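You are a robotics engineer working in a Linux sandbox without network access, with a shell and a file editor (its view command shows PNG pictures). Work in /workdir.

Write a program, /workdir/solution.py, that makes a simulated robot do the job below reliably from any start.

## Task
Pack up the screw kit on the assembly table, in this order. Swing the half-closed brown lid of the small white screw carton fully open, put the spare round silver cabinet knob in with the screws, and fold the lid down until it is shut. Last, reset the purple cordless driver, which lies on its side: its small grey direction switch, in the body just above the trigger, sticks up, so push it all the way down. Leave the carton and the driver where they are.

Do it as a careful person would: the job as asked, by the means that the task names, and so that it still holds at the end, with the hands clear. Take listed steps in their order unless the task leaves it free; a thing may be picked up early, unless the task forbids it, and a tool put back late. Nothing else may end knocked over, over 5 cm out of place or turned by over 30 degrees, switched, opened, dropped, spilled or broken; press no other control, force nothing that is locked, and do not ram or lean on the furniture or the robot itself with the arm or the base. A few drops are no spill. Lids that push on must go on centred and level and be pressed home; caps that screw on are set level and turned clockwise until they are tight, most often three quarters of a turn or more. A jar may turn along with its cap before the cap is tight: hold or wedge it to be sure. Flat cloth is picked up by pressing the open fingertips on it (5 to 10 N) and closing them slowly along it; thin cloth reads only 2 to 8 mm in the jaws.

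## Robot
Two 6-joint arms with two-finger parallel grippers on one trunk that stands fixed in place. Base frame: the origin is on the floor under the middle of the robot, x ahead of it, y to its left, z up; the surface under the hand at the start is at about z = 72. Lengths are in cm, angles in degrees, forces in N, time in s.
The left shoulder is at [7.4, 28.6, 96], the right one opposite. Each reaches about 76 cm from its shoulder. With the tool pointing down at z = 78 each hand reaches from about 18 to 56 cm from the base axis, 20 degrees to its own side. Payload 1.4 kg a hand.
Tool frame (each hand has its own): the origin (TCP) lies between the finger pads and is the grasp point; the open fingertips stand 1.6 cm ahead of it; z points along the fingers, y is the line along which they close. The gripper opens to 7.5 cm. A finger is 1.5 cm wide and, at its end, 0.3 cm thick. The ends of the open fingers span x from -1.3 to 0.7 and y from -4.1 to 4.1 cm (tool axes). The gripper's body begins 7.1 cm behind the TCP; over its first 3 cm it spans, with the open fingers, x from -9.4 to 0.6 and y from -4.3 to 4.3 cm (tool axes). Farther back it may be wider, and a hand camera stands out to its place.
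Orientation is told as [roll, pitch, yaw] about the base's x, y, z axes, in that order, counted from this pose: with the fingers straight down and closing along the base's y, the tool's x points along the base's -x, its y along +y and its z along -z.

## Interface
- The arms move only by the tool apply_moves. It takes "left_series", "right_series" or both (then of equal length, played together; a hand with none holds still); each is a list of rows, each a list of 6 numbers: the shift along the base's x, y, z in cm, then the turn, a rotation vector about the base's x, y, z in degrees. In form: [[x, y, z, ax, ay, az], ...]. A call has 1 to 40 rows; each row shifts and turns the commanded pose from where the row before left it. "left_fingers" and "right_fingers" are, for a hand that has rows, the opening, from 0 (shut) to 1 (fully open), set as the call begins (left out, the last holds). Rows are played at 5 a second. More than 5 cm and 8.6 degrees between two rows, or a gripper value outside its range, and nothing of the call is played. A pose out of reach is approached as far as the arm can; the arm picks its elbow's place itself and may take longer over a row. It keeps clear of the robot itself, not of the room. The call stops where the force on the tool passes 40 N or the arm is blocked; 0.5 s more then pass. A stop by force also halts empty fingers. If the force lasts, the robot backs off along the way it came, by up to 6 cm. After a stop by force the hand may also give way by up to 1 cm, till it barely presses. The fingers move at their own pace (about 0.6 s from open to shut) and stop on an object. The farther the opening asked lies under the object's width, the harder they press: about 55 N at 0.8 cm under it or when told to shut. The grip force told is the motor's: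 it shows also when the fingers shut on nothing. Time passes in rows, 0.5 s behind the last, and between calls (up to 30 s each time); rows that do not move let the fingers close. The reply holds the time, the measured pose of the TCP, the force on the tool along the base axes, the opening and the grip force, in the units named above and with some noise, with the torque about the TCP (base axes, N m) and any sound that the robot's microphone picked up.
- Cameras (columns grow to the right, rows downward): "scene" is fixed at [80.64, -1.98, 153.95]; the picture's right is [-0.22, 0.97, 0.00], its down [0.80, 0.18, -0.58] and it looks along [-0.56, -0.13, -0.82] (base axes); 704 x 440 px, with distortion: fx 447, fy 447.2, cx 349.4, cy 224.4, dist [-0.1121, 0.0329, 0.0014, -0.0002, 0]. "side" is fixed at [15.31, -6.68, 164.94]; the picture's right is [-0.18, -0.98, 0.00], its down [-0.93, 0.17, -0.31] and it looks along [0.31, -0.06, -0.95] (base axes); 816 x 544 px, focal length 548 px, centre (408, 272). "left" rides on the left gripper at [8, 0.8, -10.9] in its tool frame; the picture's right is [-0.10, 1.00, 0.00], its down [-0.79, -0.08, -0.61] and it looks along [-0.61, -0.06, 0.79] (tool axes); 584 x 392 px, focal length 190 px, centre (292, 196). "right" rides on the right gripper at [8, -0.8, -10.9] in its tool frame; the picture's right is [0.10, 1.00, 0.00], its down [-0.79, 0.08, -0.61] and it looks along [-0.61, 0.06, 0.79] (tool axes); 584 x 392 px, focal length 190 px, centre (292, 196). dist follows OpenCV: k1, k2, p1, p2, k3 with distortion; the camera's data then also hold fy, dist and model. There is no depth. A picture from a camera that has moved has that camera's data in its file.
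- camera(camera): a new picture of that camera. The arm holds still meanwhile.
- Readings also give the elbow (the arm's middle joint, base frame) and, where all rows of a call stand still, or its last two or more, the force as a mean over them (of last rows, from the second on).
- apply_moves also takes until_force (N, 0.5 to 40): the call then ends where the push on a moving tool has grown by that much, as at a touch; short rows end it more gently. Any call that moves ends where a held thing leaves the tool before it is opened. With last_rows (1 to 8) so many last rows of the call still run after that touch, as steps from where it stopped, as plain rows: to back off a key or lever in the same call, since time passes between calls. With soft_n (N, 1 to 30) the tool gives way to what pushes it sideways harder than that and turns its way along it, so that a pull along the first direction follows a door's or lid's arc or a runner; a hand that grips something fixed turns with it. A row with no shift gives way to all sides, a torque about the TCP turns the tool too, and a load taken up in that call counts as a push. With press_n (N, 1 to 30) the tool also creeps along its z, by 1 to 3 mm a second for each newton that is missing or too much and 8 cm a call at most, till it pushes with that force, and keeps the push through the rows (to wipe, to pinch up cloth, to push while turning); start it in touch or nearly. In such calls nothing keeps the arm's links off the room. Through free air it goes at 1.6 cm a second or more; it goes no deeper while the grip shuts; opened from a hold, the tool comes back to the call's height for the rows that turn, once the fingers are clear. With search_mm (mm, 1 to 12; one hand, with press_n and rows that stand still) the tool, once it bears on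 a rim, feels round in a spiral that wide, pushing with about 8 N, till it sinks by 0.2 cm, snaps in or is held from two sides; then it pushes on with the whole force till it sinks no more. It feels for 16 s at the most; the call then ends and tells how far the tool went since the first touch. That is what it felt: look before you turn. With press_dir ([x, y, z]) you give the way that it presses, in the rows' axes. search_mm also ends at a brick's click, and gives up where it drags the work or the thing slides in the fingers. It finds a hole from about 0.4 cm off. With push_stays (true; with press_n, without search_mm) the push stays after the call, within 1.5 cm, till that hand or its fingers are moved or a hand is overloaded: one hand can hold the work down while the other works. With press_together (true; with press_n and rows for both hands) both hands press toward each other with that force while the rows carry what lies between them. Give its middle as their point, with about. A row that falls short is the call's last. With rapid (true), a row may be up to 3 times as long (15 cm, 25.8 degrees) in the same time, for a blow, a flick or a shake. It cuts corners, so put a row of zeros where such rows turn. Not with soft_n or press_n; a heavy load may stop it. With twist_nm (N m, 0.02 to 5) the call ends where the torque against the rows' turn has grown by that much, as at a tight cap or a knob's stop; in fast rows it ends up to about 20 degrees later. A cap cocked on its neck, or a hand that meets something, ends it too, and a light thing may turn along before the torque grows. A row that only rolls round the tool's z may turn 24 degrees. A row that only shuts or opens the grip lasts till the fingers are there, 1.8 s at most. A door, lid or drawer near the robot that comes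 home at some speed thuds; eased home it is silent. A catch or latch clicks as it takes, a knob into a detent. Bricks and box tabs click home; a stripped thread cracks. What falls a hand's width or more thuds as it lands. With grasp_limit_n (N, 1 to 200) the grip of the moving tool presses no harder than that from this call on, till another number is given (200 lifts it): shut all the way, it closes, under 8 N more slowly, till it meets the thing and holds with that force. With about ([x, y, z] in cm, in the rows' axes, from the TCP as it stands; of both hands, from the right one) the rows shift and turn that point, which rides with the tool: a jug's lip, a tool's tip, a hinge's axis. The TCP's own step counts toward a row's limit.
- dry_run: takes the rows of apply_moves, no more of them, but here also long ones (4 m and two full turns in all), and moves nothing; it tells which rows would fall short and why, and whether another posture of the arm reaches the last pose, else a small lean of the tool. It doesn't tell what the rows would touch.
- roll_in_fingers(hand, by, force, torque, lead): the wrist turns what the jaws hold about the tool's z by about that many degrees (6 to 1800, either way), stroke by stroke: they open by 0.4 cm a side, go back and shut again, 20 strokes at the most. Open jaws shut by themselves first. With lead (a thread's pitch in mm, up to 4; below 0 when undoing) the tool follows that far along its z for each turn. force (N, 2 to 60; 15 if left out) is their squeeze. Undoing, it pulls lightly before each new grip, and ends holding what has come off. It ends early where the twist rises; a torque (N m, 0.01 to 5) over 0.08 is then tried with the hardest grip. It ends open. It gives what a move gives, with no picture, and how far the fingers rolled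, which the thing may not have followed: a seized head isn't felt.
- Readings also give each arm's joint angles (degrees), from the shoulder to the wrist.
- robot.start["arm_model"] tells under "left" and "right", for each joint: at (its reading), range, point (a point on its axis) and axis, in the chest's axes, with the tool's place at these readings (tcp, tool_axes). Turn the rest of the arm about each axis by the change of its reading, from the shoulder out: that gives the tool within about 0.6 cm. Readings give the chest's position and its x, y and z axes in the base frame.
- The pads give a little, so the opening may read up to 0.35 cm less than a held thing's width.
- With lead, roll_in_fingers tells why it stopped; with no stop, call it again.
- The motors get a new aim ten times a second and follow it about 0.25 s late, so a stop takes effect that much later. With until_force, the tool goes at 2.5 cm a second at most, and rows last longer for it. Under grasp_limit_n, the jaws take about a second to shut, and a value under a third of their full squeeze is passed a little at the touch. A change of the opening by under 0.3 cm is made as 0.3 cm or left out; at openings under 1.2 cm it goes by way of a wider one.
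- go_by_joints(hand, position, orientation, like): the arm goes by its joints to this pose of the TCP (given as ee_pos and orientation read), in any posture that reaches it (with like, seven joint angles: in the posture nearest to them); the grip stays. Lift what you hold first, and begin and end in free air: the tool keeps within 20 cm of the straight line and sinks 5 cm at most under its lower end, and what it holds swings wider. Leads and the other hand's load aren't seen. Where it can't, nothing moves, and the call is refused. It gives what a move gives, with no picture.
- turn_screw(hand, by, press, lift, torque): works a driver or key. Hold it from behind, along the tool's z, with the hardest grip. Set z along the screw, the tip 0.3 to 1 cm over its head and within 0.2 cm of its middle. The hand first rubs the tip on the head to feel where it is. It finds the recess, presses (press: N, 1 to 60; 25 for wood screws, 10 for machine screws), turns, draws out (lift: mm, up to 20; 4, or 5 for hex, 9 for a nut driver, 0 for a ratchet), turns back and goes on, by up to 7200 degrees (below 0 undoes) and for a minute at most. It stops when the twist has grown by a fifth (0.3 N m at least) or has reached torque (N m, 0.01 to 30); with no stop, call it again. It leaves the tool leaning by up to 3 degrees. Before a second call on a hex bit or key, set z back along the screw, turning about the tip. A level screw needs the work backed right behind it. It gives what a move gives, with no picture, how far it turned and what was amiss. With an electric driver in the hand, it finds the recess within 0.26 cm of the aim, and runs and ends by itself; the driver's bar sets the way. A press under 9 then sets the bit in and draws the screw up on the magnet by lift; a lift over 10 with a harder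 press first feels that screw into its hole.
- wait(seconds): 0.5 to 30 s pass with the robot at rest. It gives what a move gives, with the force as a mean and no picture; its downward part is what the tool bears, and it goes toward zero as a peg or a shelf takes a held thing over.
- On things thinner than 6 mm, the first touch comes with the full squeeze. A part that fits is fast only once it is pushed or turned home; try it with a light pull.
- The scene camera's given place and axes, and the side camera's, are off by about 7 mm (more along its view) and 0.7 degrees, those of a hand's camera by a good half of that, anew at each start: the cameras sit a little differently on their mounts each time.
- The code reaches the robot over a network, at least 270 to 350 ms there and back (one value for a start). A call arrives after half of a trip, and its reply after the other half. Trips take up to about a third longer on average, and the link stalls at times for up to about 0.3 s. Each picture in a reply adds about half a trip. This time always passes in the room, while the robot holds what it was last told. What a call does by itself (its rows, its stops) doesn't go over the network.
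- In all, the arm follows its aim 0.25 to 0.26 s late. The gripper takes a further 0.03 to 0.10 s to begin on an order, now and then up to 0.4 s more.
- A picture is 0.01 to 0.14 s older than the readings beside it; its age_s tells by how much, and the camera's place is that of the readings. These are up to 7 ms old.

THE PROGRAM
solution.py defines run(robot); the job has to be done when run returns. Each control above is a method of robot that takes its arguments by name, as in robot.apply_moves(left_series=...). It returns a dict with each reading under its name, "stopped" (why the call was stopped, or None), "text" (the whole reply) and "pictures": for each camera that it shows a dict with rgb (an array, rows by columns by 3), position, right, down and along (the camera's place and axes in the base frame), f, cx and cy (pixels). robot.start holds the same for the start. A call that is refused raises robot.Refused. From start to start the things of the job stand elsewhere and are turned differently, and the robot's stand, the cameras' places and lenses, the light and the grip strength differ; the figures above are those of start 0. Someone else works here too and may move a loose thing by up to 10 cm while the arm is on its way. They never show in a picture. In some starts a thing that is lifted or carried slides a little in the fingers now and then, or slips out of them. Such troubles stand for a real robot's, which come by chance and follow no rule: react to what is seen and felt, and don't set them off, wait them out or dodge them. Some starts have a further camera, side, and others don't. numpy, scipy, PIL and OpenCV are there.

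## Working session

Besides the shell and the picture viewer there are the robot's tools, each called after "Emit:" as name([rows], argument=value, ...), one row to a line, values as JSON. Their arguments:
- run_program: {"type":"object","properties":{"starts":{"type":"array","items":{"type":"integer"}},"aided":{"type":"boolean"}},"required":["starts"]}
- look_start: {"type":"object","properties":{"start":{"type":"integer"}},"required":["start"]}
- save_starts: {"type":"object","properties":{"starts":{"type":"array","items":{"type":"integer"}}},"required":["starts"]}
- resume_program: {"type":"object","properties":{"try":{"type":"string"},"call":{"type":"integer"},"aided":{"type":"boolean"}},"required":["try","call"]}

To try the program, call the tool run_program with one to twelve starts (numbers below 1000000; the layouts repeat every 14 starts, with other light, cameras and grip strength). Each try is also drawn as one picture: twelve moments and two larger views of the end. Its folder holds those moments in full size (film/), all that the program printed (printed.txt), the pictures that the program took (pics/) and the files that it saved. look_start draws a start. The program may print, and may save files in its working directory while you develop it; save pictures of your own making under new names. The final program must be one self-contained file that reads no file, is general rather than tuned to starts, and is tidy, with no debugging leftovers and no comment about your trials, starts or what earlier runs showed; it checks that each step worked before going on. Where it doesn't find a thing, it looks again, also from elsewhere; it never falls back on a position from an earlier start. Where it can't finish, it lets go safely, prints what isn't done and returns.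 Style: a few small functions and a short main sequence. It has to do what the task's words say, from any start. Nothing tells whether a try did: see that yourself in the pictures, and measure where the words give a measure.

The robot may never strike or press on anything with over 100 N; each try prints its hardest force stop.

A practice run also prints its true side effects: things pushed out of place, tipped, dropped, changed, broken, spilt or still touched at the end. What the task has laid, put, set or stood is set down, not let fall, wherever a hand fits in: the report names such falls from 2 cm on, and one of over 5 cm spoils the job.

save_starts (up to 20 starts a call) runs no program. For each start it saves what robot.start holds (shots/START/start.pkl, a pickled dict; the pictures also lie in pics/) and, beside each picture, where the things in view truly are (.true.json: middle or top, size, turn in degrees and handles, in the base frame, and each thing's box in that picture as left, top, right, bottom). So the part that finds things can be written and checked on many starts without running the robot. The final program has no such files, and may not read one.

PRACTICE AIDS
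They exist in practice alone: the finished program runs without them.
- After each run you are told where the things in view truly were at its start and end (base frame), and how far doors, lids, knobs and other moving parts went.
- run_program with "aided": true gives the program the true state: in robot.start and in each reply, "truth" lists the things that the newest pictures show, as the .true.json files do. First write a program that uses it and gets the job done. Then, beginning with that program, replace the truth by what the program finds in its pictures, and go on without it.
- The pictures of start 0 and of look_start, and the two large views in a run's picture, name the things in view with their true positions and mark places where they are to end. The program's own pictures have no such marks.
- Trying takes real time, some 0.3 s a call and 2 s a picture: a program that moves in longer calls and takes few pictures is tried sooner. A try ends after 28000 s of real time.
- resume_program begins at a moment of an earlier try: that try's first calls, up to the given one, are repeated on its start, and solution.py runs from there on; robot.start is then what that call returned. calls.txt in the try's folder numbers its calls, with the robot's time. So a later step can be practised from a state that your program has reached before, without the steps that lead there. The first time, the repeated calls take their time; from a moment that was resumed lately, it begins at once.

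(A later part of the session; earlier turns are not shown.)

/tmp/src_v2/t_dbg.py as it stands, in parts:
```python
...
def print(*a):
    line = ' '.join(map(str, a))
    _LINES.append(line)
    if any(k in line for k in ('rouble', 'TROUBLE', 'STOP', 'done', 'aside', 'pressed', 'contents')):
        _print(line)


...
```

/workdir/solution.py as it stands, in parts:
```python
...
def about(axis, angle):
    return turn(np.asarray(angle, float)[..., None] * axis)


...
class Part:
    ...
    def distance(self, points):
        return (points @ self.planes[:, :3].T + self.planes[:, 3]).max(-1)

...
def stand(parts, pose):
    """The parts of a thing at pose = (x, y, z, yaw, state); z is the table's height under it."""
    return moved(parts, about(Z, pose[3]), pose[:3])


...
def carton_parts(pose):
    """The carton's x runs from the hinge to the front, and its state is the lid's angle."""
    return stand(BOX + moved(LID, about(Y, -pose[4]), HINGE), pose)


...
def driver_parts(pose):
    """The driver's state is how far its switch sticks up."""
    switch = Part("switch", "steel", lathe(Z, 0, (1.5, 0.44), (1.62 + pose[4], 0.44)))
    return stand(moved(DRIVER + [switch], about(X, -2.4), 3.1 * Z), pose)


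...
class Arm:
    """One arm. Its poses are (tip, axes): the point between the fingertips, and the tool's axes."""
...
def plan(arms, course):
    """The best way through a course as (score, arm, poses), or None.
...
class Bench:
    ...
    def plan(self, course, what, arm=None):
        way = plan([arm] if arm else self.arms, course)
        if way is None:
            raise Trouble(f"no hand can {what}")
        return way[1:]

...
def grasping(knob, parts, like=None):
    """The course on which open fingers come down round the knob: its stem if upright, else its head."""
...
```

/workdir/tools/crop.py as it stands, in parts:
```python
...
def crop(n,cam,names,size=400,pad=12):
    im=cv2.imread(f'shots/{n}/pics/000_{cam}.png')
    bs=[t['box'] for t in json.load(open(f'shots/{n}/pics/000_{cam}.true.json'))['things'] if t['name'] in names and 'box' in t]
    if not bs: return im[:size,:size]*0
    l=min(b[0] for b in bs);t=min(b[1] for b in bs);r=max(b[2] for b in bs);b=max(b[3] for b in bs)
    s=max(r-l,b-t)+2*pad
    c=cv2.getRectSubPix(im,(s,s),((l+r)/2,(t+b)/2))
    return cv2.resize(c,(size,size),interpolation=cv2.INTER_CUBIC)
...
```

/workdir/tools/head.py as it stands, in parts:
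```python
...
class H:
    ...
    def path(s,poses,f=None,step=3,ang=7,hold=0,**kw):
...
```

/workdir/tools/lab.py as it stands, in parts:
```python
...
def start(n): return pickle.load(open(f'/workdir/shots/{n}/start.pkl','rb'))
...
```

Emit:
run_program(starts=[239,240,241,242,243,244,245])

```text
start 239: the program ran to its end; ended at 217 s after 81 calls; force stops 0; side effects: none; picture: runs/045_start239/film.png
truly, at the start (base frame, cm): carton lid middle [51.9, 4.5, 83.1], turned to 39.8 degrees (shut 0.0, open 170.0); cabinet knob middle [69.2, -0.9, 73.3], turned -121.0 degrees; open screw carton middle [51.8, 3.7, 75.7], turned 80.0 degrees; cordless driver direction switch middle [67.2, -16.0, 75.5], slid to 0.8 (shut 0.0, open 0.8); carcass screw middle [47.4, 3.1, 72.8], turned 87.0 degrees; carcass screw middle [49.6, 3.2, 72.8], turned 82.0 degrees; carcass screw middle [51.8, 5.1, 72.8], turned 78.0 degrees; carcass screw middle [53.7, 2.4, 72.8], turned 86.0 degrees; battery pack middle [64.0, -29.7, 75.7], turned -18.0 degrees
truly, at the end (base frame, cm): carton lid middle [52.0, 3.3, 79.6], turned to -0.0 degrees (shut 0.0, open 170.0); cabinet knob middle [52.0, 0.7, 73.7], turned -90.0 degrees; open screw carton middle [52.1, 3.8, 75.7], turned 82.0 degrees; cordless driver direction switch middle [67.5, -15.9, 74.7], slid to -0.0 (shut 0.0, open 0.8)
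truly, parts that move: carton lid turns from 0 (shut) to 170 (open) degrees: 39.8 at the start, -0 to 170 on the way, -0 at the end; cordless driver direction switch slides from 0 (shut) to 8 (open) mm: 8 at the start, -0 to 8 on the way, -0 at the end; cordless driver trigger slides from 0 (shut) to 8 (open) mm: -0 at the start, -0 to -0 on the way, -0 at the end; cordless driver chuck turns from 0 (shut) to 360 (open) degrees: -0 at the start, -0 to -0 on the way, -0 at the end; battery release button turns from 0 (shut) to 10 (open) degrees: -0 at the start, -0 to -0 on the way, -0 at the end
All done.

start 240: the program ran to its end; ended at 221 s after 82 calls; force stops 0; side effects: none; picture: runs/045_start240/film.png
truly, at the start (base frame, cm): carton lid middle [39.0, 1.0, 83.1], turned to 39.8 degrees (shut 0.0, open 170.0); cabinet knob middle [60.0, 14.6, 73.3], turned 123.0 degrees; open screw carton middle [38.8, 1.8, 75.7], turned -76.0 degrees; cordless driver direction switch middle [62.2, -16.0, 75.5], slid to 0.8 (shut 0.0, open 0.8); carcass screw middle [36.5, 2.3, 72.8], turned -70.0 degrees; carcass screw middle [40.6, 3.1, 72.8], turned -74.0 degrees; carcass screw middle [42.6, 4.1, 72.8], turned -70.0 degrees; carcass screw middle [39.3, 0.6, 72.8], turned -78.0 degrees; battery pack middle [59.0, -29.7, 75.7], turned -18.0 degrees; cordless driver middle [63.5, -19.2, 75.2], turned -18.0 degrees; cordless driver trigger middle [64.4, -18.3, 75.1], slid to -0.0 (shut 0.0, open 0.8)
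truly, at the end (base frame, cm): carton lid middle [38.9, 2.2, 79.6], turned to -0.0 degrees (shut 0.0, open 170.0); cabinet knob middle [38.5, 4.6, 73.7], turned 89.0 degrees; open screw carton middle [39.0, 1.8, 75.7], turned -77.0 degrees; cordless driver direction switch middle [62.2, -16.0, 74.7], slid to -0.0 (shut 0.0, open 0.8)
truly, parts that move: carton lid turns from 0 (shut) to 170 (open) degrees: 39.8 at the start, -0 to 170 on the way, -0 at the end; cordless driver direction switch slides from 0 (shut) to 8 (open) mm: 8 at the start, 0 to 8 on the way, -0 at the end; cordless driver trigger slides from 0 (shut) to 8 (open) mm: -0 at the start, -0 to -0 on the way, -0 at the end; battery release button turns from 0 (shut) to 10 (open) degrees: -0 at the start, -0 to -0 on the way, -0 at the end; cordless driver chuck turns from 0 (shut) to 360 (open) degrees: -0 at the start, -0 to -0 on the way, -0 at the end
All done.

start 241: the program ran to its end; ended at 251 s after 87 calls; force stops 0; side effects: none; picture: runs/045_start241/film.png
truly, at the start (base frame, cm): carton lid middle [43.0, -12.1, 83.1], turned to 39.8 degrees (shut 0.0, open 170.0); cabinet knob middle [60.2, 17.1, 73.3], turned -13.0 degrees; open screw carton middle [42.9, -12.9, 75.7], turned 83.0 degrees; cordless driver direction switch middle [62.2, -16.0, 75.5], slid to 0.8 (shut 0.0, open 0.8); carcass screw middle [38.5, -13.7, 72.8], turned 89.0 degrees; carcass screw middle [40.8, -13.5, 72.8], turned 85.0 degrees; carcass screw middle [42.9, -11.5, 72.8], turned 81.0 degrees; carcass screw middle [44.9, -14.1, 72.8], turned 88.0 degrees; battery pack middle [59.0, -29.7, 75.7], turned -18.0 degrees; cordless driver middle [63.5, -19.2, 75.2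], turned -18.0 degrees; cordless driver trigger middle [64.4, -18.3, 75.1], slid to -0.0 (shut 0.0, open 0.8)
truly, at the end (base frame, cm): carton lid middle [42.9, -13.5, 79.6], turned to -0.0 degrees (shut 0.0, open 170.0); cabinet knob middle [46.5, -16.4, 74.0], turned -10.0 degrees; open screw carton middle [42.9, -13.1, 75.7], turned 88.0 degrees; cordless driver direction switch middle [62.2, -16.0, 74.7], slid to -0.0 (shut 0.0, open 0.8)
truly, parts that move: carton lid turns from 0 (shut) to 170 (open) degrees: 39.8 at the start, -0 to 170 on the way, -0 at the end; cordless driver direction switch slides from 0 (shut) to 8 (open) mm: 8 at the start, -0 to 8 on the way, -0 at the end; cordless driver trigger slides from 0 (shut) to 8 (open) mm: -0 at the start, -0 to -0 on the way, -0 at the end; battery release button turns from 0 (shut) to 10 (open) degrees: -0 at the start, -0 to -0 on the way, -0 at the end; cordless driver chuck turns from 0 (shut) to 360 (open) degrees: -0 at the start, -0 to -0 on the way, -0 at the end
All done.

start 242: the program ran to its end; ended at 230 s after 94 calls; force stops 0; side effects: none; picture: runs/045_start242/film.png
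truly, at the start (base frame, cm): carton lid middle [40.6, 1.4, 83.1], turned to 39.8 degrees (shut 0.0, open 170.0); cabinet knob middle [48.4, 13.1, 73.3], turned -68.0 degrees; open screw carton middle [40.2, 0.7, 75.7], turned 61.0 degrees; cordless driver direction switch middle [62.2, -16.0, 75.5], slid to 0.8 (shut 0.0, open 0.8); carcass screw middle [38.0, 0.9, 72.8], turned 63.0 degrees; carcass screw middle [40.7, 2.0, 72.8], turned 59.0 degrees; carcass screw middle [41.6, -1.2, 72.8], turned 67.0 degrees; carcass screw middle [44.5, -0.6, 72.8], turned 68.0 degrees
truly, at the end (base frame, cm): carton lid middle [40.2, 0.5, 79.6], turned to -0.0 degrees (shut 0.0, open 170.0); cabinet knob middle [41.0, -0.4, 73.7], turned -11.0 degrees; open screw carton middle [40.4, 0.9, 75.7], turned 63.0 degrees; cordless driver direction switch middle [62.2, -16.1, 74.7], slid to -0.0 (shut 0.0, open 0.8)
truly, parts that move: carton lid turns from 0 (shut) to 170 (open) degrees: 39.8 at the start, -0 to 170 on the way, -0 at the end; cordless driver direction switch slides from 0 (shut) to 8 (open) mm: 8 at the start, -0 to 8 on the way, -0 at the end; cordless driver trigger slides from 0 (shut) to 8 (open) mm: -0 at the start, -0 to -0 on the way, -0 at the end; cordless driver chuck turns from 0 (shut) to 360 (open) degrees: -0 at the start, -0 to -0 on the way, -0 at the end; battery release button turns from 0 (shut) to 10 (open) degrees: -0 at the start, -0 to -0 on the way, -0 at the end
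All done.

start 243: the program ran to its end; ended at 246 s after 86 calls; force stops 0; side effects: none; picture: runs/045_start243/film.png
truly, at the start (base frame, cm): carton lid middle [45.6, -9.6, 83.1], turned to 39.8 degrees (shut 0.0, open 170.0); cabinet knob middle [57.6, 3.2, 73.3], turned -168.0 degrees; open screw carton middle [45.5, -10.4, 75.7], turned 84.0 degrees; cordless driver direction switch middle [62.2, -16.0, 75.5], slid to 0.8 (shut 0.0, open 0.8); carcass screw middle [41.1, -11.3, 72.8], turned 90.0 degrees; carcass screw middle [43.4, -11.0, 72.8], turned 86.0 degrees; carcass screw middle [45.5, -9.0, 72.8], turned 82.0 degrees; carcass screw middle [47.5, -11.6, 72.8], turned 90.0 degrees; battery pack middle [59.0, -29.7, 75.7], turned -18.0 degrees; cordless driver middle [63.5, -19.2, 75.2], turned -18.0 degrees; cordless driver trigger middle [64.4, -18.3, 75.1], slid to -0.0 (shut 0.0, open 0.8)
truly, at the end (base frame, cm): carton lid middle [45.4, -11.3, 79.6], turned to -0.0 degrees (shut 0.0, open 170.0); cabinet knob middle [46.5, -14.1, 74.1], turned 84.0 degrees; open screw carton middle [45.5, -10.8, 75.7], turned 84.0 degrees; cordless driver direction switch middle [62.2, -16.0, 74.7], slid to -0.0 (shut 0.0, open 0.8)
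truly, parts that move: carton lid turns from 0 (shut) to 170 (open) degrees: 39.8 at the start, -0 to 170 on the way, -0 at the end; cordless driver direction switch slides from 0 (shut) to 8 (open) mm: 8 at the start, -0 to 8 on the way, -0 at the end; cordless driver trigger slides from 0 (shut) to 8 (open) mm: -0 at the start, -0 to -0 on the way, -0 at the end; battery release button turns from 0 (shut) to 10 (open) degrees: -0 at the start, -0 to -0 on the way, -0 at the end; cordless driver chuck turns from 0 (shut) to 360 (open) degrees: -0 at the start, -0 to -0 on the way, -0 at the end
All done.

start 244: the program ran to its end; ended at 251 s after 91 calls; force stops 0; side effects: none; picture: runs/045_start244/film.png
truly, at the start (base frame, cm): carton lid middle [41.9, 11.8, 83.1], turned to 39.8 degrees (shut 0.0, open 170.0); cabinet knob middle [63.7, -2.5, 73.3], turned -17.0 degrees; open screw carton middle [41.6, 12.5, 75.7], turned -65.0 degrees; cordless driver direction switch middle [62.2, -16.0, 75.5], slid to 0.8 (shut 0.0, open 0.8); carcass screw middle [39.3, 12.5, 72.8], turned -59.0 degrees; carcass screw middle [38.0, 9.8, 72.8], turned -57.0 degrees; carcass screw middle [43.1, 14.2, 72.8], turned -63.0 degrees; carcass screw middle [42.3, 11.4, 72.8], turned -67.0 degrees; carcass screw middle [44.9, 15.5, 72.8], turned -58.0 degrees
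truly, at the end (base frame, cm): carton lid middle [41.7, 13.2, 79.6], turned to -0.0 degrees (shut 0.0, open 170.0); cabinet knob middle [41.2, 15.8, 73.7], turned -59.0 degrees; open screw carton middle [41.9, 12.8, 75.7], turned -66.0 degrees; cordless driver direction switch middle [62.2, -16.1, 74.7], slid to -0.0 (shut 0.0, open 0.8)
truly, parts that move: carton lid turns from 0 (shut) to 170 (open) degrees: 39.8 at the start, -0 to 170 on the way, -0 at the end; cordless driver direction switch slides from 0 (shut) to 8 (open) mm: 8 at the start, -0 to 8 on the way, -0 at the end; cordless driver trigger slides from 0 (shut) to 8 (open) mm: -0 at the start, -0 to -0 on the way, -0 at the end; cordless driver chuck turns from 0 (shut) to 360 (open) degrees: -0 at the start, -0 to -0 on the way, -0 at the end; battery release button turns from 0 (shut) to 10 (open) degrees: -0 at the start, -0 to -0 on the way, -0 at the end
All done.

start 245: the program ran to its end; ended at 238 s after 83 calls; force stops 0; side effects: none; picture: runs/045_start245/film.png
truly, at the start (base frame, cm): carton lid middle [42.7, -10.4, 83.1], turned to 39.8 degrees (shut 0.0, open 170.0); cabinet knob middle [55.2, -8.5, 73.3], turned 69.0 degrees; open screw carton middle [43.1, -9.7, 75.7], turned -119.0 degrees; cordless driver direction switch middle [62.2, -21.0, 75.5], slid to 0.8 (shut 0.0, open 0.8); carcass screw middle [42.6, -11.0, 72.8], turned -121.0 degrees; carcass screw middle [38.8, -8.4, 72.8], turned -112.0 degrees; carcass screw middle [41.7, -7.8, 72.8], turned -113.0 degrees; battery pack middle [59.0, -34.8, 75.7], turned -18.0 degrees; cordless driver middle [63.4, -24.2, 75.2], turned -18.0 degrees; cordless driver trigger middle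 [64.4, -23.4, 75.1], slid to -0.0 (shut 0.0, open 0.8); battery release button middle [64.5, -36.8, 75.7], turned to -0.0 degrees (shut 0.0, open 10.0)
truly, at the end (base frame, cm): carton lid middle [43.4, -9.8, 79.6], turned to -0.0 degrees (shut 0.0, open 170.0); cabinet knob middle [43.1, -10.9, 74.5], turned -178.0 degrees; open screw carton middle [43.1, -10.2, 75.7], turned -123.0 degrees; cordless driver direction switch middle [62.2, -21.1, 74.7], slid to -0.0 (shut 0.0, open 0.8)
truly, parts that move: carton lid turns from 0 (shut) to 170 (open) degrees: 39.8 at the start, -0 to 170 on the way, -0 at the end; cordless driver direction switch slides from 0 (shut) to 8 (open) mm: 8 at the start, -0 to 8 on the way, -0 at the end; cordless driver trigger slides from 0 (shut) to 8 (open) mm: -0 at the start, -0 to -0 on the way, -0 at the end; battery release button turns from 0 (shut) to 10 (open) degrees: -0 at the start, -0 to -0 on the way, -0 at the end; cordless driver chuck turns from 0 (shut) to 360 (open) degrees: -0 at the start, -0 to -0 on the way, -0 at the end
All done.
```

Emit:
run_program(starts=[246,247,248,249,250,251,252])

```text
start 246: the program ran to its end; ended at 219 s after 82 calls; force stops 0; side effects: none; picture: runs/046_start246/film.png
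truly, at the start (base frame, cm): carton lid middle [37.4, -3.4, 83.1], turned to 39.8 degrees (shut 0.0, open 170.0); cabinet knob middle [60.7, -2.7, 73.3], turned 149.0 degrees; open screw carton middle [37.7, -4.1, 75.7], turned 114.0 degrees; cordless driver direction switch middle [62.2, -16.0, 75.5], slid to 0.8 (shut 0.0, open 0.8); carcass screw middle [34.3, -7.1, 72.8], turned 121.0 degrees; carcass screw middle [37.0, -2.9, 72.8], turned 112.0 degrees; carcass screw middle [36.2, -5.7, 72.8], turned 116.0 degrees; carcass screw middle [41.3, -1.5, 72.8], turned 121.0 degrees; carcass screw middle [40.0, -4.1, 72.8], turned 120.0 degrees; battery pack middle [59.0, -29.7, 75.7], turned -18.0 degrees; cordless driver middle [63.5, -19.2, 75.2], turned -18.0 degrees; cordless driver trigger middle [64.4, -18.3, 75.1], slid to -0.0 (shut 0.0, open 0.8)
truly, at the end (base frame, cm): carton lid middle [38.2, -5.7, 79.6], turned to -0.0 degrees (shut 0.0, open 170.0); cabinet knob middle [37.7, -4.7, 74.1], turned 123.0 degrees; open screw carton middle [37.9, -5.3, 75.7], turned 117.0 degrees
truly, parts that move: carton lid turns from 0 (shut) to 170 (open) degrees: 39.8 at the start, -0 to 170 on the way, -0 at the end; cordless driver direction switch slides from 0 (shut) to 8 (open) mm: 8 at the start, -0 to 8 on the way, -0 at the end; cordless driver trigger slides from 0 (shut) to 8 (open) mm: -0 at the start, -0 to -0 on the way, -0 at the end; battery release button turns from 0 (shut) to 10 (open) degrees: -0 at the start, -0 to -0 on the way, -0 at the end; cordless driver chuck turns from 0 (shut) to 360 (open) degrees: -0 at the start, -0 to -0 on the way, -0 at the end
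All done.

start 247: the program ran to its end; ended at 291 s after 78 calls; force stops 0; side effects: none; picture: runs/046_start247/film.png
truly, at the start (base frame, cm): carton lid middle [55.8, 2.9, 83.1], turned to 39.8 degrees (shut 0.0, open 170.0); cabinet knob middle [66.5, 9.6, 73.3], turned 90.0 degrees; open screw carton middle [55.9, 2.1, 75.7], turned 95.0 degrees; cordless driver direction switch middle [62.2, -16.0, 75.5], slid to 0.8 (shut 0.0, open 0.8); carcass screw middle [51.7, 0.4, 72.8], turned 101.0 degrees; carcass screw middle [53.9, 1.1, 72.8], turned 96.0 degrees; carcass screw middle [55.6, 3.4, 72.8], turned 93.0 degrees; battery pack middle [59.0, -29.7, 75.7], turned -18.0 degrees; cordless driver middle [63.5, -19.2, 75.2], turned -18.0 degrees; carcass screw middle [58.1, 1.3, 72.8], turned 100.0 degrees; cordless driver trigger middle [64.4, -18.3, 75.1], slid to -0.0 (shut 0.0, open 0.8); carcass screw middle [60.2, 3.4, 72.8], turned 102.0 degrees
truly, at the end (base frame, cm): carton lid middle [55.0, 12.5, 80.6], turned to 170.0 degrees (shut 0.0, open 170.0); cabinet knob middle [71.3, -0.9, 73.3], turned 54.0 degrees; open screw carton middle [55.9, 2.1, 75.7], turned 95.0 degrees; cordless driver direction switch middle [62.2, -16.0, 75.5], slid to 0.8 (shut 0.0, open 0.8)
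truly, parts that move: carton lid turns from 0 (shut) to 170 (open) degrees: 39.8 at the start, 39.8 to 170 on the way, 170 at the end; cordless driver direction switch slides from 0 (shut) to 8 (open) mm: 8 at the start, 8 to 8 on the way, 8 at the end; cordless driver trigger slides from 0 (shut) to 8 (open) mm: -0 at the start, -0 to -0 on the way, -0 at the end; cordless driver chuck turns from 0 (shut) to 360 (open) degrees: -0 at the start, -0 to -0 on the way, -0 at the end; battery release button turns from 0 (shut) to 10 (open) degrees: -0 at the start, -0 to -0 on the way, -0 at the end
Trouble: the knob is not in the fingers.
Trouble: no hand can take the knob.
Trouble: no hand can take the knob.
Trouble: no hand can take the knob.
Trouble: no hand can take the knob.
Trouble: no hand can take the knob.
Trouble: no hand can take the knob.
Trouble: no hand can take the knob.
Trouble: no hand can take the knob.
Trouble: no hand can take the knob.
Not done: put the knob in, shut the lid, reset the switch.

start 248: the program ran to its end; ended at 221 s after 86 calls; force stops 0; side effects: none; picture: runs/046_start248/film.png
truly, at the start (base frame, cm): carton lid middle [42.3, -6.7, 83.1], turned to 39.8 degrees (shut 0.0, open 170.0); cabinet knob middle [59.6, 13.3, 73.3], turned -138.0 degrees; open screw carton middle [43.1, -6.9, 75.7], turned 168.0 degrees; cordless driver direction switch middle [62.2, -16.0, 75.5], slid to 0.8 (shut 0.0, open 0.8); carcass screw middle [43.5, -11.3, 72.8], turned 174.0 degrees; carcass screw middle [41.8, -6.8, 72.8], turned 166.0 degrees; carcass screw middle [43.5, -9.1, 72.8], turned 169.0 degrees; carcass screw middle [44.5, -5.0, 72.8], turned 173.0 degrees; battery pack middle [59.0, -29.7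, 75.7], turned -18.0 degrees; cordless driver middle [63.5, -19.2, 75.2], turned -18.0 degrees; cordless driver trigger middle [64.4, -18.3, 75.1], slid to -0.0 (shut 0.0, open 0.8)
truly, at the end (base frame, cm): carton lid middle [42.2, -6.9, 79.6], turned to -0.0 degrees (shut 0.0, open 170.0); cabinet knob middle [44.7, -8.0, 73.7], turned -82.0 degrees; open screw carton middle [41.8, -6.8, 75.7], turned 167.0 degrees; cordless driver direction switch middle [62.2, -16.0, 74.7], slid to -0.0 (shut 0.0, open 0.8)
truly, parts that move: carton lid turns from 0 (shut) to 170 (open) degrees: 39.8 at the start, -0 to 170 on the way, -0 at the end; cordless driver direction switch slides from 0 (shut) to 8 (open) mm: 8 at the start, -0 to 8 on the way, -0 at the end; cordless driver trigger slides from 0 (shut) to 8 (open) mm: -0 at the start, -0 to -0 on the way, -0 at the end; battery release button turns from 0 (shut) to 10 (open) degrees: -0 at the start, -0 to -0 on the way, -0 at the end; cordless driver chuck turns from 0 (shut) to 360 (open) degrees: -0 at the start, -0 to -0 on the way, -0 at the end
All done.

start 249: the program ran to its end; ended at 222 s after 81 calls; force stops 0; side effects: none; picture: runs/046_start249/film.png
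truly, at the start (base frame, cm): carton lid middle [44.9, -11.9, 83.1], turned to 39.8 degrees (shut 0.0, open 170.0); cabinet knob middle [46.5, 8.3, 73.3], turned 146.0 degrees; open screw carton middle [44.1, -12.1, 75.7], turned 11.0 degrees; cordless driver direction switch middle [62.2, -16.0, 75.5], slid to 0.8 (shut 0.0, open 0.8); carcass screw middle [43.6, -14.3, 72.8], turned 17.0 degrees; carcass screw middle [42.8, -10.2, 72.8], turned 13.0 degrees; carcass screw middle [45.9, -16.2, 72.8], turned 19.0 degrees; carcass screw middle [45.4, -11.6, 72.8], turned 9.0 degrees; battery pack middle [59.0, -29.7, 75.7], turned -18.0 degrees; cordless driver middle [63.5, -19.2, 75.2], turned -18.0 degrees; cordless driver trigger middle [64.4, -18.3, 75.1], slid to -0.0 (shut 0.0, open 0.8)
truly, at the end (base frame, cm): carton lid middle [43.4, -12.2, 79.6], turned to -0.0 degrees (shut 0.0, open 170.0); cabinet knob middle [44.7, -15.4, 74.1], turned 136.0 degrees; open screw carton middle [43.8, -12.1, 75.7], turned 12.0 degrees; cordless driver direction switch middle [62.2, -16.0, 74.7], slid to -0.0 (shut 0.0, open 0.8)
truly, parts that move: carton lid turns from 0 (shut) to 170 (open) degrees: 39.8 at the start, -0 to 170 on the way, -0 at the end; cordless driver direction switch slides from 0 (shut) to 8 (open) mm: 8 at the start, -0 to 8 on the way, -0 at the end; cordless driver trigger slides from 0 (shut) to 8 (open) mm: -0 at the start, -0 to -0 on the way, -0 at the end; cordless driver chuck turns from 0 (shut) to 360 (open) degrees: -0 at the start, -0 to -0 on the way, -0 at the end
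All done.

start 250: the program ran to its end; ended at 237 s after 88 calls; force stops 0; side effects: none; picture: runs/046_start250/film.png
truly, at the start (base frame, cm): carton lid middle [38.0, 5.3, 83.1], turned to 39.8 degrees (shut 0.0, open 170.0); cabinet knob middle [59.6, 10.5, 73.3], turned 102.0 degrees; open screw carton middle [37.5, 5.9, 75.7], turned -47.0 degrees; cordless driver direction switch middle [62.2, -16.0, 75.5], slid to 0.8 (shut 0.0, open 0.8); carcass screw middle [39.7, 9.8, 72.8], turned -41.0 degrees; carcass screw middle [38.4, 7.9, 72.8], turned -45.0 degrees; carcass screw middle [35.3, 5.2, 72.8], turned -41.0 degrees; carcass screw middle [38.5, 5.1, 72.8], turned -49.0 degrees; carcass screw middle [34.9, 2.3, 72.8], turned -40.0 degrees; battery pack middle [59.0, -29.7, 75.7], turned -18.0 degrees; cordless driver middle [63.5, -19.2, 75.2], turned -18.0 degrees; cordless driver trigger middle [64.4, -18.3, 75.1], slid to -0.0 (shut 0.0, open 0.8)
truly, at the end (base frame, cm): carton lid middle [36.9, 6.2, 79.6], turned to -0.0 degrees (shut 0.0, open 170.0); cabinet knob middle [36.0, 6.4, 74.1], turned -59.0 degrees; open screw carton middle [37.2, 5.8, 75.7], turned -47.0 degrees; cordless driver direction switch middle [62.2, -16.0, 74.7], slid to -0.0 (shut 0.0, open 0.8)
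truly, parts that move: carton lid turns from 0 (shut) to 170 (open) degrees: 39.8 at the start, -0 to 170 on the way, -0 at the end; cordless driver direction switch slides from 0 (shut) to 8 (open) mm: 8 at the start, -0 to 8 on the way, -0 at the end; cordless driver trigger slides from 0 (shut) to 8 (open) mm: -0 at the start, -0 to -0 on the way, -0 at the end; cordless driver chuck turns from 0 (shut) to 360 (open) degrees: -0 at the start, -0 to -0 on the way, -0 at the end; battery release button turns from 0 (shut) to 10 (open) degrees: -0 at the start, -0 to -0 on the way, -0 at the end
All done.

start 251: the program ran to its end; ended at 205 s after 81 calls; force stops 0; side effects: none; picture: runs/046_start251/film.png
truly, at the start (base frame, cm): carton lid middle [35.6, 1.6, 83.1], turned to 39.8 degrees (shut 0.0, open 170.0); cabinet knob middle [58.8, 6.2, 73.3], turned -127.0 degrees; open screw carton middle [35.1, 1.0, 75.7], turned 53.0 degrees; cordless driver direction switch middle [62.2, -21.0, 75.5], slid to 0.8 (shut 0.0, open 0.8); carcass screw middle [30.9, 2.5, 72.8], turned 59.0 degrees; carcass screw middle [32.9, 1.6, 72.8], turned 55.0 degrees; carcass screw middle [35.8, 2.2, 72.8], turned 51.0 degrees; carcass screw middle [36.2, -1.0, 72.8], turned 59.0 degrees; carcass screw middle [39.1, -0.9, 72.8], turned 60.0 degrees; cordless driver middle [63.4, -24.2, 75.2], turned -18.0 degrees; battery pack middle [59.0, -34.8, 75.7], turned -18.0 degrees
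truly, at the end (base frame, cm): carton lid middle [34.8, 0.6, 79.6], turned to -0.0 degrees (shut 0.0, open 170.0); cabinet knob middle [33.4, -0.6, 74.0], turned -169.0 degrees; open screw carton middle [35.1, 0.9, 75.7], turned 54.0 degrees; cordless driver direction switch middle [62.2, -21.1, 74.7], slid to -0.0 (shut 0.0, open 0.8)
truly, parts that move: carton lid turns from 0 (shut) to 170 (open) degrees: 39.8 at the start, -0 to 170 on the way, -0 at the end; cordless driver direction switch slides from 0 (shut) to 8 (open) mm: 8 at the start, -0 to 8 on the way, -0 at the end; cordless driver trigger slides from 0 (shut) to 8 (open) mm: -0 at the start, -0 to -0 on the way, -0 at the end; cordless driver chuck turns from 0 (shut) to 360 (open) degrees: -0 at the start, -0 to -0 on the way, -0 at the end; battery release button turns from 0 (shut) to 10 (open) degrees: -0 at the start, -0 to -0 on the way, -0 at the end
All done.

start 252: the program ran to its end; ended at 193 s after 80 calls; force stops 0; side effects: none; picture: runs/046_start252/film.png
truly, at the start (base frame, cm): carton lid middle [37.1, -11.3, 83.1], turned to 39.8 degrees (shut 0.0, open 170.0); cabinet knob middle [54.2, -2.0, 73.3], turned 173.0 degrees; open screw carton middle [37.0, -10.5, 75.7], turned -84.0 degrees; cordless driver direction switch middle [62.2, -16.0, 75.5], slid to 0.8 (shut 0.0, open 0.8); carcass screw middle [32.7, -11.8, 72.8], turned -77.0 degrees; carcass screw middle [37.3, -11.8, 72.8], turned -86.0 degrees; carcass screw middle [34.8, -9.7, 72.8], turned -78.0 degrees; carcass screw middle [39.0, -9.4, 72.8], turned -82.0 degrees; carcass screw middle [41.1, -8.7, 72.8], turned -78.0 degrees; battery pack middle [59.0, -29.7, 75.7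], turned -18.0 degrees; cordless driver middle [63.5, -19.2, 75.2], turned -18.0 degrees; battery release button middle [64.5, -31.7, 75.7], turned to -0.0 degrees (shut 0.0, open 10.0); cordless driver trigger middle [64.4, -18.3, 75.1], slid to -0.0 (shut 0.0, open 0.8)
truly, at the end (base frame, cm): carton lid middle [37.1, -10.1, 79.6], turned to -0.0 degrees (shut 0.0, open 170.0); cabinet knob middle [35.8, -10.5, 73.7], turned 145.0 degrees; open screw carton middle [37.1, -10.5, 75.7], turned -87.0 degrees; cordless driver direction switch middle [62.2, -16.0, 74.7], slid to -0.0 (shut 0.0, open 0.8)
truly, parts that move: carton lid turns from 0 (shut) to 170 (open) degrees: 39.8 at the start, -0 to 170 on the way, -0 at the end; cordless driver direction switch slides from 0 (shut) to 8 (open) mm: 8 at the start, -0 to 8 on the way, -0 at the end; battery release button turns from 0 (shut) to 10 (open) degrees: -0 at the start, -0 to -0 on the way, -0 at the end; cordless driver trigger slides from 0 (shut) to 8 (open) mm: -0 at the start, -0 to -0 on the way, -0 at the end; cordless driver chuck turns from 0 (shut) to 360 (open) degrees: -0 at the start, -0 to -0 on the way, -0 at the end
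All done.
```

View /workdir/runs/046_start247/film.png

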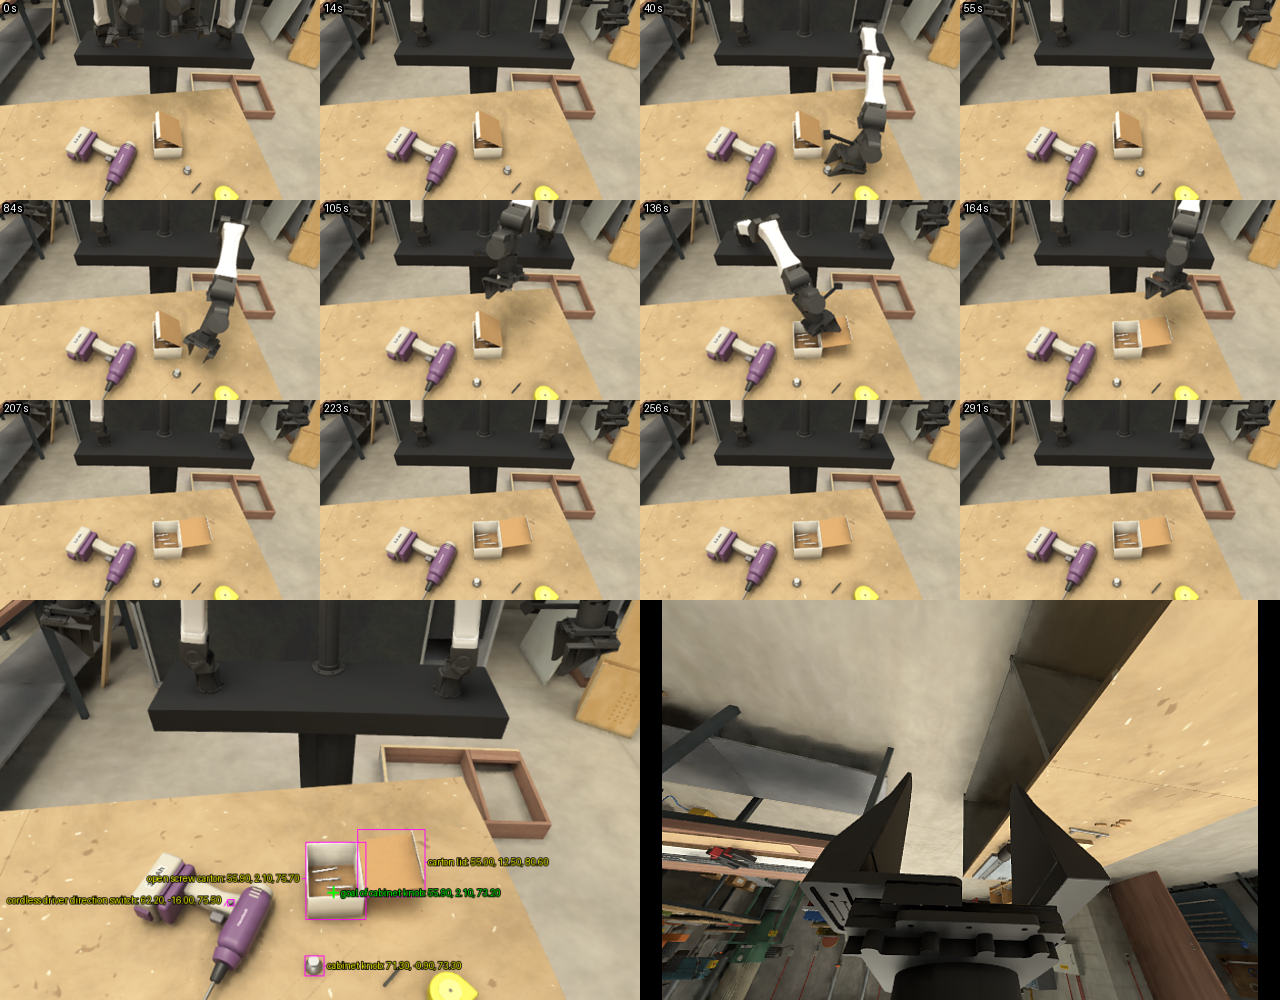

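```bash
cd /workdir; cp solution.py final_v2.py; cat runs/046_start247/calls.txt | tr '\n' ';' | cut -c1-2500; echo; ls runs/046_start247/pics | grep png | tr '\n' ' '
```

```text
1 6.0 s apply_moves;2 11.2 s apply_moves;3 11.6 s camera;4 14.2 s camera;5 22.9 s apply_moves;6 23.3 s camera;7 28.8 s apply_moves;8 29.2 s camera;9 31.6 s apply_moves;10 32.0 s camera;11 33.9 s apply_moves;12 35.4 s apply_moves;13 36.6 s apply_moves;14 38.3 s apply_moves;15 39.6 s apply_moves;16 41.0 s apply_moves;17 44.2 s apply_moves;18 45.9 s apply_moves;19 55.0 s apply_moves;20 55.3 s camera;21 64.5 s apply_moves;22 64.8 s camera;23 74.1 s apply_moves;24 74.5 s camera;25 83.7 s apply_moves;26 84.0 s camera;27 93.6 s apply_moves;28 93.9 s camera;29 95.8 s camera;30 104.5 s apply_moves;31 104.9 s camera;32 114.3 s apply_moves;33 122.5 s apply_moves;34 122.9 s camera;35 126.6 s apply_moves;36 128.0 s apply_moves;37 129.2 s apply_moves;38 134.8 s apply_moves;39 136.3 s apply_moves;40 138.1 s apply_moves;41 139.7 s apply_moves;42 141.2 s apply_moves;43 143.0 s apply_moves;44 145.5 s apply_moves;45 145.9 s camera;46 155.9 s apply_moves;47 156.2 s camera;48 164.1 s apply_moves;49 164.5 s camera;50 172.6 s apply_moves;51 172.9 s camera;52 181.6 s apply_moves;53 181.9 s camera;54 190.9 s apply_moves;55 191.3 s camera;56 198.7 s apply_moves;57 199.1 s camera;58 206.7 s apply_moves;59 207.0 s camera;60 214.7 s apply_moves;61 215.0 s camera;62 222.9 s apply_moves;63 223.3 s camera;64 231.6 s apply_moves;65 231.9 s camera;66 240.3 s apply_moves;67 240.8 s camera;68 248.0 s apply_moves;69 248.4 s camera;70 256.1 s apply_moves;71 256.4 s camera;72 265.5 s apply_moves;73 265.8 s camera;74 275.1 s apply_moves;75 275.5 s camera;76 283.1 s apply_moves;77 283.4 s camera;78 291.2 s apply_moves;

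000_left.png 000_right.png 000_scene.png 000_side.png 005_scene.png 006_scene.png 009_left.png 012_left.png 014_left.png 028_scene.png 031_left.png 034_scene.png 037_left.png 040_scene.png 041_scene.png 044_left.png 049_right.png 063_right.png 066_scene.png 068_left.png 071_scene.png 073_left.png 076_scene.png 078_left.png 081_scene.png 083_left.png 086_scene.png 088_left.png 091_scene.png 093_left.png 096_scene.png 098_left.png 101_scene.png 103_left.png 
```

```bash
cd /workdir/runs/046_start247/pics; python3 - <<'E'
from PIL import Image, ImageDraw
names=['006_scene','028_scene','034_scene','040_scene','041_scene','066_scene']
W=Image.new('RGB',(1500,500+392*2))
for i,n in enumerate(names):
    im=Image.open(n+'.png'); 
    if i==0: print(im.size)
    w,h=im.size
    c=im.crop((int(w*.40),int(h*.5),int(w*.40)+250,int(h*.5)+220)).resize((500,440)).crop((0,190,500,440))
    ImageDraw.Draw(c).text((3,3),n,fill='red'); W.paste(c,((i%3)*500,(i//3)*250))
for i,n in enumerate(['009_left','012_left','014_left','031_left','037_left','044_left']):
    im=Image.open(n+'.png'); w,h=im.size
    c=im.crop((w//2-250,0,w//2+250,392)); ImageDraw.Draw(c).text((3,3),n,fill='red'); W.paste(c,((i%3)*500,500+(i//3)*392))
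W.save('/workdir/view/a247.png')
E
```

```text
(704, 440)
```

View /workdir/view/a247.png

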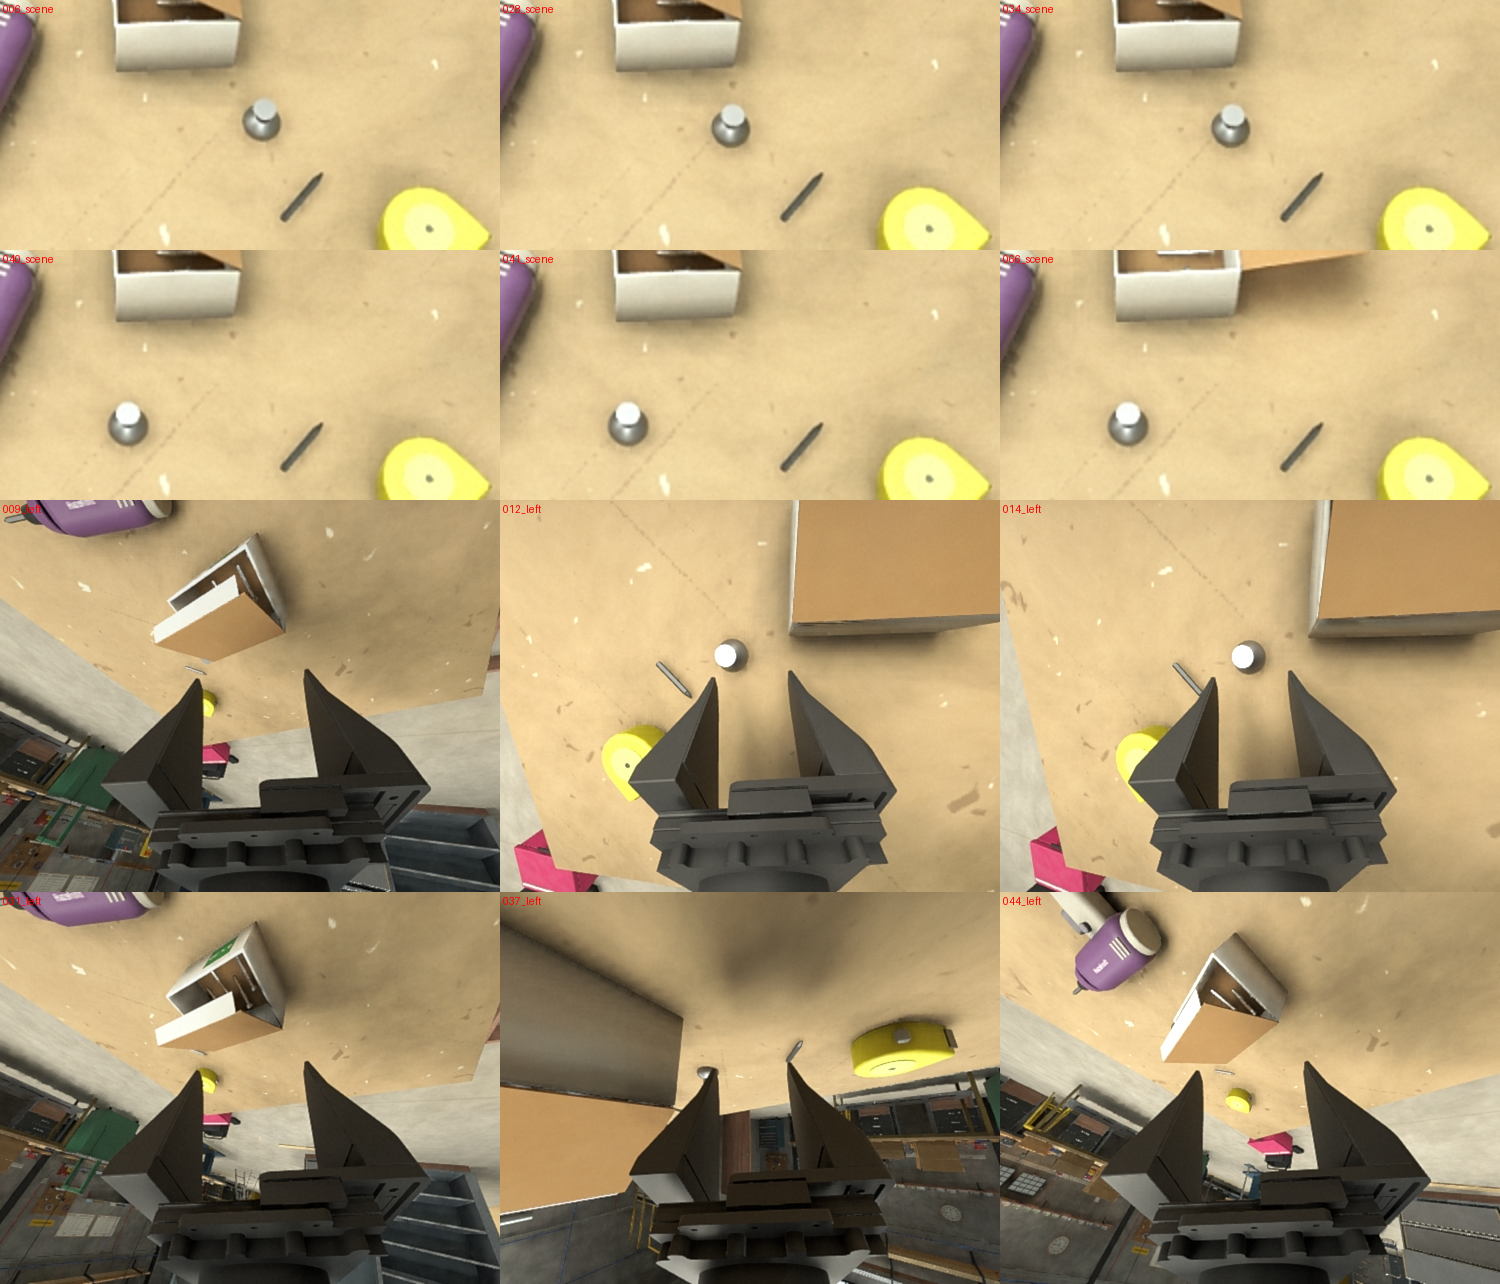

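```bash
cd /workdir; cat > /tmp/kmoves.py <<'E'
import glob, pickle, numpy as np, os
np.set_printoptions(precision=1, suppress=True)
seen=set(); n=0; starts=set()
for d in sorted(glob.glob('/workdir/runs/*')):
    if not os.path.exists(d+'/log.pkl'): continue
    try: L=pickle.load(open(d+'/log.pkl','rb'))
    except Exception as e: continue
    s=int(d.split('start')[1])
    for nm in ('cabinet knob','open screw carton','cordless driver direction switch'):
        seq=[]
        for e in L:
            if not isinstance(e,dict): continue
            T={t['name']:t for t in e.get('truth',[])}
            c=T.get(nm)
            if c: seq.append((e.get('tag','start'),np.array(c['centre']),c.get('tilt',0),e.get('t')))
        if seq: starts.add(s)
        for a,b in zip(seq,seq[1:]):
            dd=np.hypot(*(b[1]-a[1])[:2])
            if dd>2.5 and b[1][2]<76 and a[1][2]<76 and b[0] not in('knob_packed','set_down','move_knob_aside') and (s,nm) not in seen and not (nm=='cabinet knob' and b[1][2]>73.5):
                seen.add((s,nm)); print(os.path.basename(d),'L',s%14,nm[:12],a[0],a[1],'->',b[0],b[1],f'{dd:.1f}',b[2],b[3])
print(len(starts))
E
python3 /tmp/kmoves.py; cat /tmp/tk.py | head -40
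```

```text
007_start8 L 8 cabinet knob knob [60.7 -2.7 73.3] -> knob [53.8 -9.3 73.3] 9.5 0 None
016_start102 L 4 cabinet knob sweep_lid [52.3 20.9 73.3] -> pick_knob [56.7 17.2 73.3] 5.7 0 None
017_start106 L 8 cabinet knob sweep_lid [60.7 -2.7 73.3] -> pick_knob [58.6  2.7 73.3] 5.8 0 None
017_start110 L 12 cabinet knob pick_knob [59.6 10.5 73.3] -> pick_knob [53.2 11.  73.3] 6.4 0 None
021_start100 L 2 cabinet knob pick_knob [60.  14.6 73.3] -> find [53.4  8.4 73.3] 9.1 107 None
022_start103 L 5 cabinet knob pick_knob [57.6  3.2 73.3] -> find [45.3 12.1 73.3] 15.2 107 None
022_start108 L 10 cabinet knob pick_knob [59.6 13.3 73.3] -> pick_knob [62.7  9.1 73.3] 5.2 0 None
022_start11 L 11 cabinet knob pick_knob [46.5  8.3 73.3] -> find [57.1 -4.2 73.3] 16.4 0 None
023_start115 L 3 cabinet knob pick_knob [60.2 17.1 73.3] -> find [43.1 16.5 73.3] 17.1 107 None
023_start124 L 12 cabinet knob pick_knob [59.6 10.5 73.3] -> pick_knob [65.  11.7 73.3] 5.5 0 None
024_start4 L 4 cabinet knob pick_knob [48.4 13.1 73.3] -> find [64.2 16.6 73.3] 16.2 0 None
024_start5 L 5 cabinet knob pick_knob [57.6  3.2 73.3] -> find [52.4  7.3 73.3] 6.6 0 None
029_start2 L 2 cabinet knob pick_knob [60.  14.6 73.3] -> pick_knob [64.5 16.5 73.3] 4.9 0 None
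029_start3 L 3 cabinet knob pick_knob [60.2 17.1 73.3] -> pick_knob [64.5 16.7 73.3] 4.3 0 None
032_start207 L 11 cabinet knob pick_knob [46.5  8.3 73.3] -> pick_knob [48.4 15.1 73.3] 7.1 0 None
035_start229 L 5 cabinet knob pick_knob [57.6  3.2 73.3] -> pick_knob [54.9 12.2 73.3] 9.4 0 None
036_start238 L 0 cabinet knob pick_knob [54.2 -2.  73.3] -> pick_knob [ 52.3 -10.2  73.3] 8.4 0 None
041_start302 L 8 cabinet knob pick_knob [60.7 -2.7 73.3] -> pick_knob [58.9  2.7 73.3] 5.7 0 None
041_start339 L 3 cabinet knob pick_knob [60.2 17.1 73.3] -> pick_knob [66.3 24.1 73.3] 9.3 0 None
042_start301 L 7 cabinet knob pick_knob [55.2 -8.5 73.3] -> pick_knob [62.  -9.5 73.3] 6.9 0 None
66
import sys; sys.path.insert(0,'/tmp')
from tc import *
L=pickle.load(open(sys.argv[1]+'/log.pkl','rb'))
for i,e in enumerate(L):
    t=[t for t in e.get('truth',[]) if t['name']=='cabinet knob']
    print(i,list(e['pictures']),[(t['centre'],t['tilt'],t['foot_top_z']) for t in t])
```

```bash
cd /workdir; cat > /tmp/cov.py <<'E'
import sys, pickle, json, glob, numpy as np, importlib, time
sys.path.insert(0,'/workdir')
import solution as S
from multiprocessing import Pool
np.set_printoptions(precision=1, suppress=True, linewidth=200)
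def layout(s):
    st=pickle.load(open(f'/workdir/shots/{s}/start.pkl','rb'))
    T={}
    for f in glob.glob(f'/workdir/shots/{s}/pics/*.true.json')+glob.glob(f'/workdir/shots/{s}/*.true.json'):
        j=json.load(open(f))
        for t in (j if isinstance(j,list) else j.get('things',j.get('truth',[]))): T[t['name']]=t
    class R: start=st
    arms=[S.Arm(R,'left'),S.Arm(R,'right')]
    c=T['open screw carton']; k=T['cabinet knob']; d=T['cordless driver direction switch']
    return arms,np.array([*c['centre'][:2],72,c['yaw']+180,45.]),np.array([*k['centre'][:2],72,0,0.]),np.array([*d['centre'][:2],72,-18,.8])
def job(L):
    for s in range(300,380):
        if s%14==L:
            try: arms,c,k,d=layout(s); break
            except KeyError: pass
    out=[]
    for r in (5,7.5,10):
        for a in range(0,360,30):
            kk=k+[r*np.cos(np.radians(a)),r*np.sin(np.radians(a)),0,0,0]
            things=S.stand(S.BOX,c)+S.driver_parts(d)
            gap=min(p.distance(kk[:3]+[0,0,z]) for p in things for z in (0.5,2))
            inside=np.all(np.abs((kk[:2]-c[:2])@S.about(S.Z,c[3])[:2,:2])<[5,6])
            if gap<2.6 or inside: continue
            sc=[]
            for lid in (45,170):
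                w=S.plan(arms,S.grasping(kk,S.FURNITURE+S.carton_parts(np.r_[c[:4],lid])+S.driver_parts(d)))
                sc.append(w[0] if w else -99)
            out.append((kk[:2],gap,sc))
    return L,c,k,d,out
if __name__=='__main__':
    with Pool(2) as p:
        tot=bad=0
        for L,c,k,d,out in p.imap(job,range(14)):
            b=[o for o in out if max(o[2])<-90]; tot+=len(out); bad+=len(b)
            print(L,c[[0,1,3]],k[:2],len(out),'none:',[(tuple(o[0].round().astype(int).tolist()),round(float(o[1]),1)) for o in b],flush=True)
        print(bad,tot)
E
ls shots/300 shots/300/pics | head -20; time python3 /tmp/cov.py
```

```text
shots/300:
pics
start.pkl

shots/300/pics:
000_left.json
000_left.png
000_left.true.json
000_right.json
000_right.png
000_right.true.json
000_scene.json
000_scene.png
000_scene.true.json
000_side.json
000_side.png
000_side.true.json
0 [ 37.  -10.5  96. ] [54.2 -2. ] 34 none: []
1 [ 51.8   3.7 260. ] [69.2 -0.9] 29 none: [((74, -1), 9.0), ((74, 2), 10.8), ((72, 3), 11.4), ((74, -3), 6.6), ((77, -1), 10.3), ((76, 3), 12.9), ((73, 6), 13.8), ((63, 3), 4.9), ((62, -1), 4.5), ((73, -7), 3.8), ((76, -5), 6.7), ((79, -1), 11.6), ((78, 4), 15.1), ((74, 8), 15.4), ((78, -6), 6.7)]
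2 [ 38.8   1.8 104. ] [60.  14.6] 36 none: []
3 [ 42.9 -12.9 263. ] [60.2 17.1] 36 none: []
4 [ 40.2   0.7 241. ] [48.4 13.1] 32 none: []
5 [ 45.5 -10.4 264. ] [57.6  3.2] 34 none: []
6 [ 41.6  12.5 115. ] [63.7 -2.5] 27 none: [((74, -2), 10.0), ((72, 2), 13.5), ((72, -8), 5.0)]
7 [43.1 -9.7 61. ] [55.2 -8.5] 21 none: []
8 [ 37.7  -4.1 294. ] [60.7 -2.7] 28 none: []
9 [ 55.9   2.1 275. ] [66.5  9.6] 27 none: [((66, 5), 4.8), ((69, 5), 7.3), ((74, 10), 12.7), ((66, 2), 4.6), ((70, 3), 8.4), ((73, 6), 11.4), ((76, 10), 15.2), ((66, 0), 4.3), ((72, 1), 9.4), ((75, 5), 13.4)]
10 [ 43.1  -6.9 348. ] [59.6 13.3] 36 none: []
11 [ 44.1 -12.1 191. ] [46.5  8.3] 36 none: []
12 [ 37.5   5.9 133. ] [59.6 10.5] 36 none: []
13 [ 35.1   1.  233. ] [58.8  6.2] 36 none: []
28 448
real	2m37.025s
user	5m0.723s
sys	0m9.640s
```

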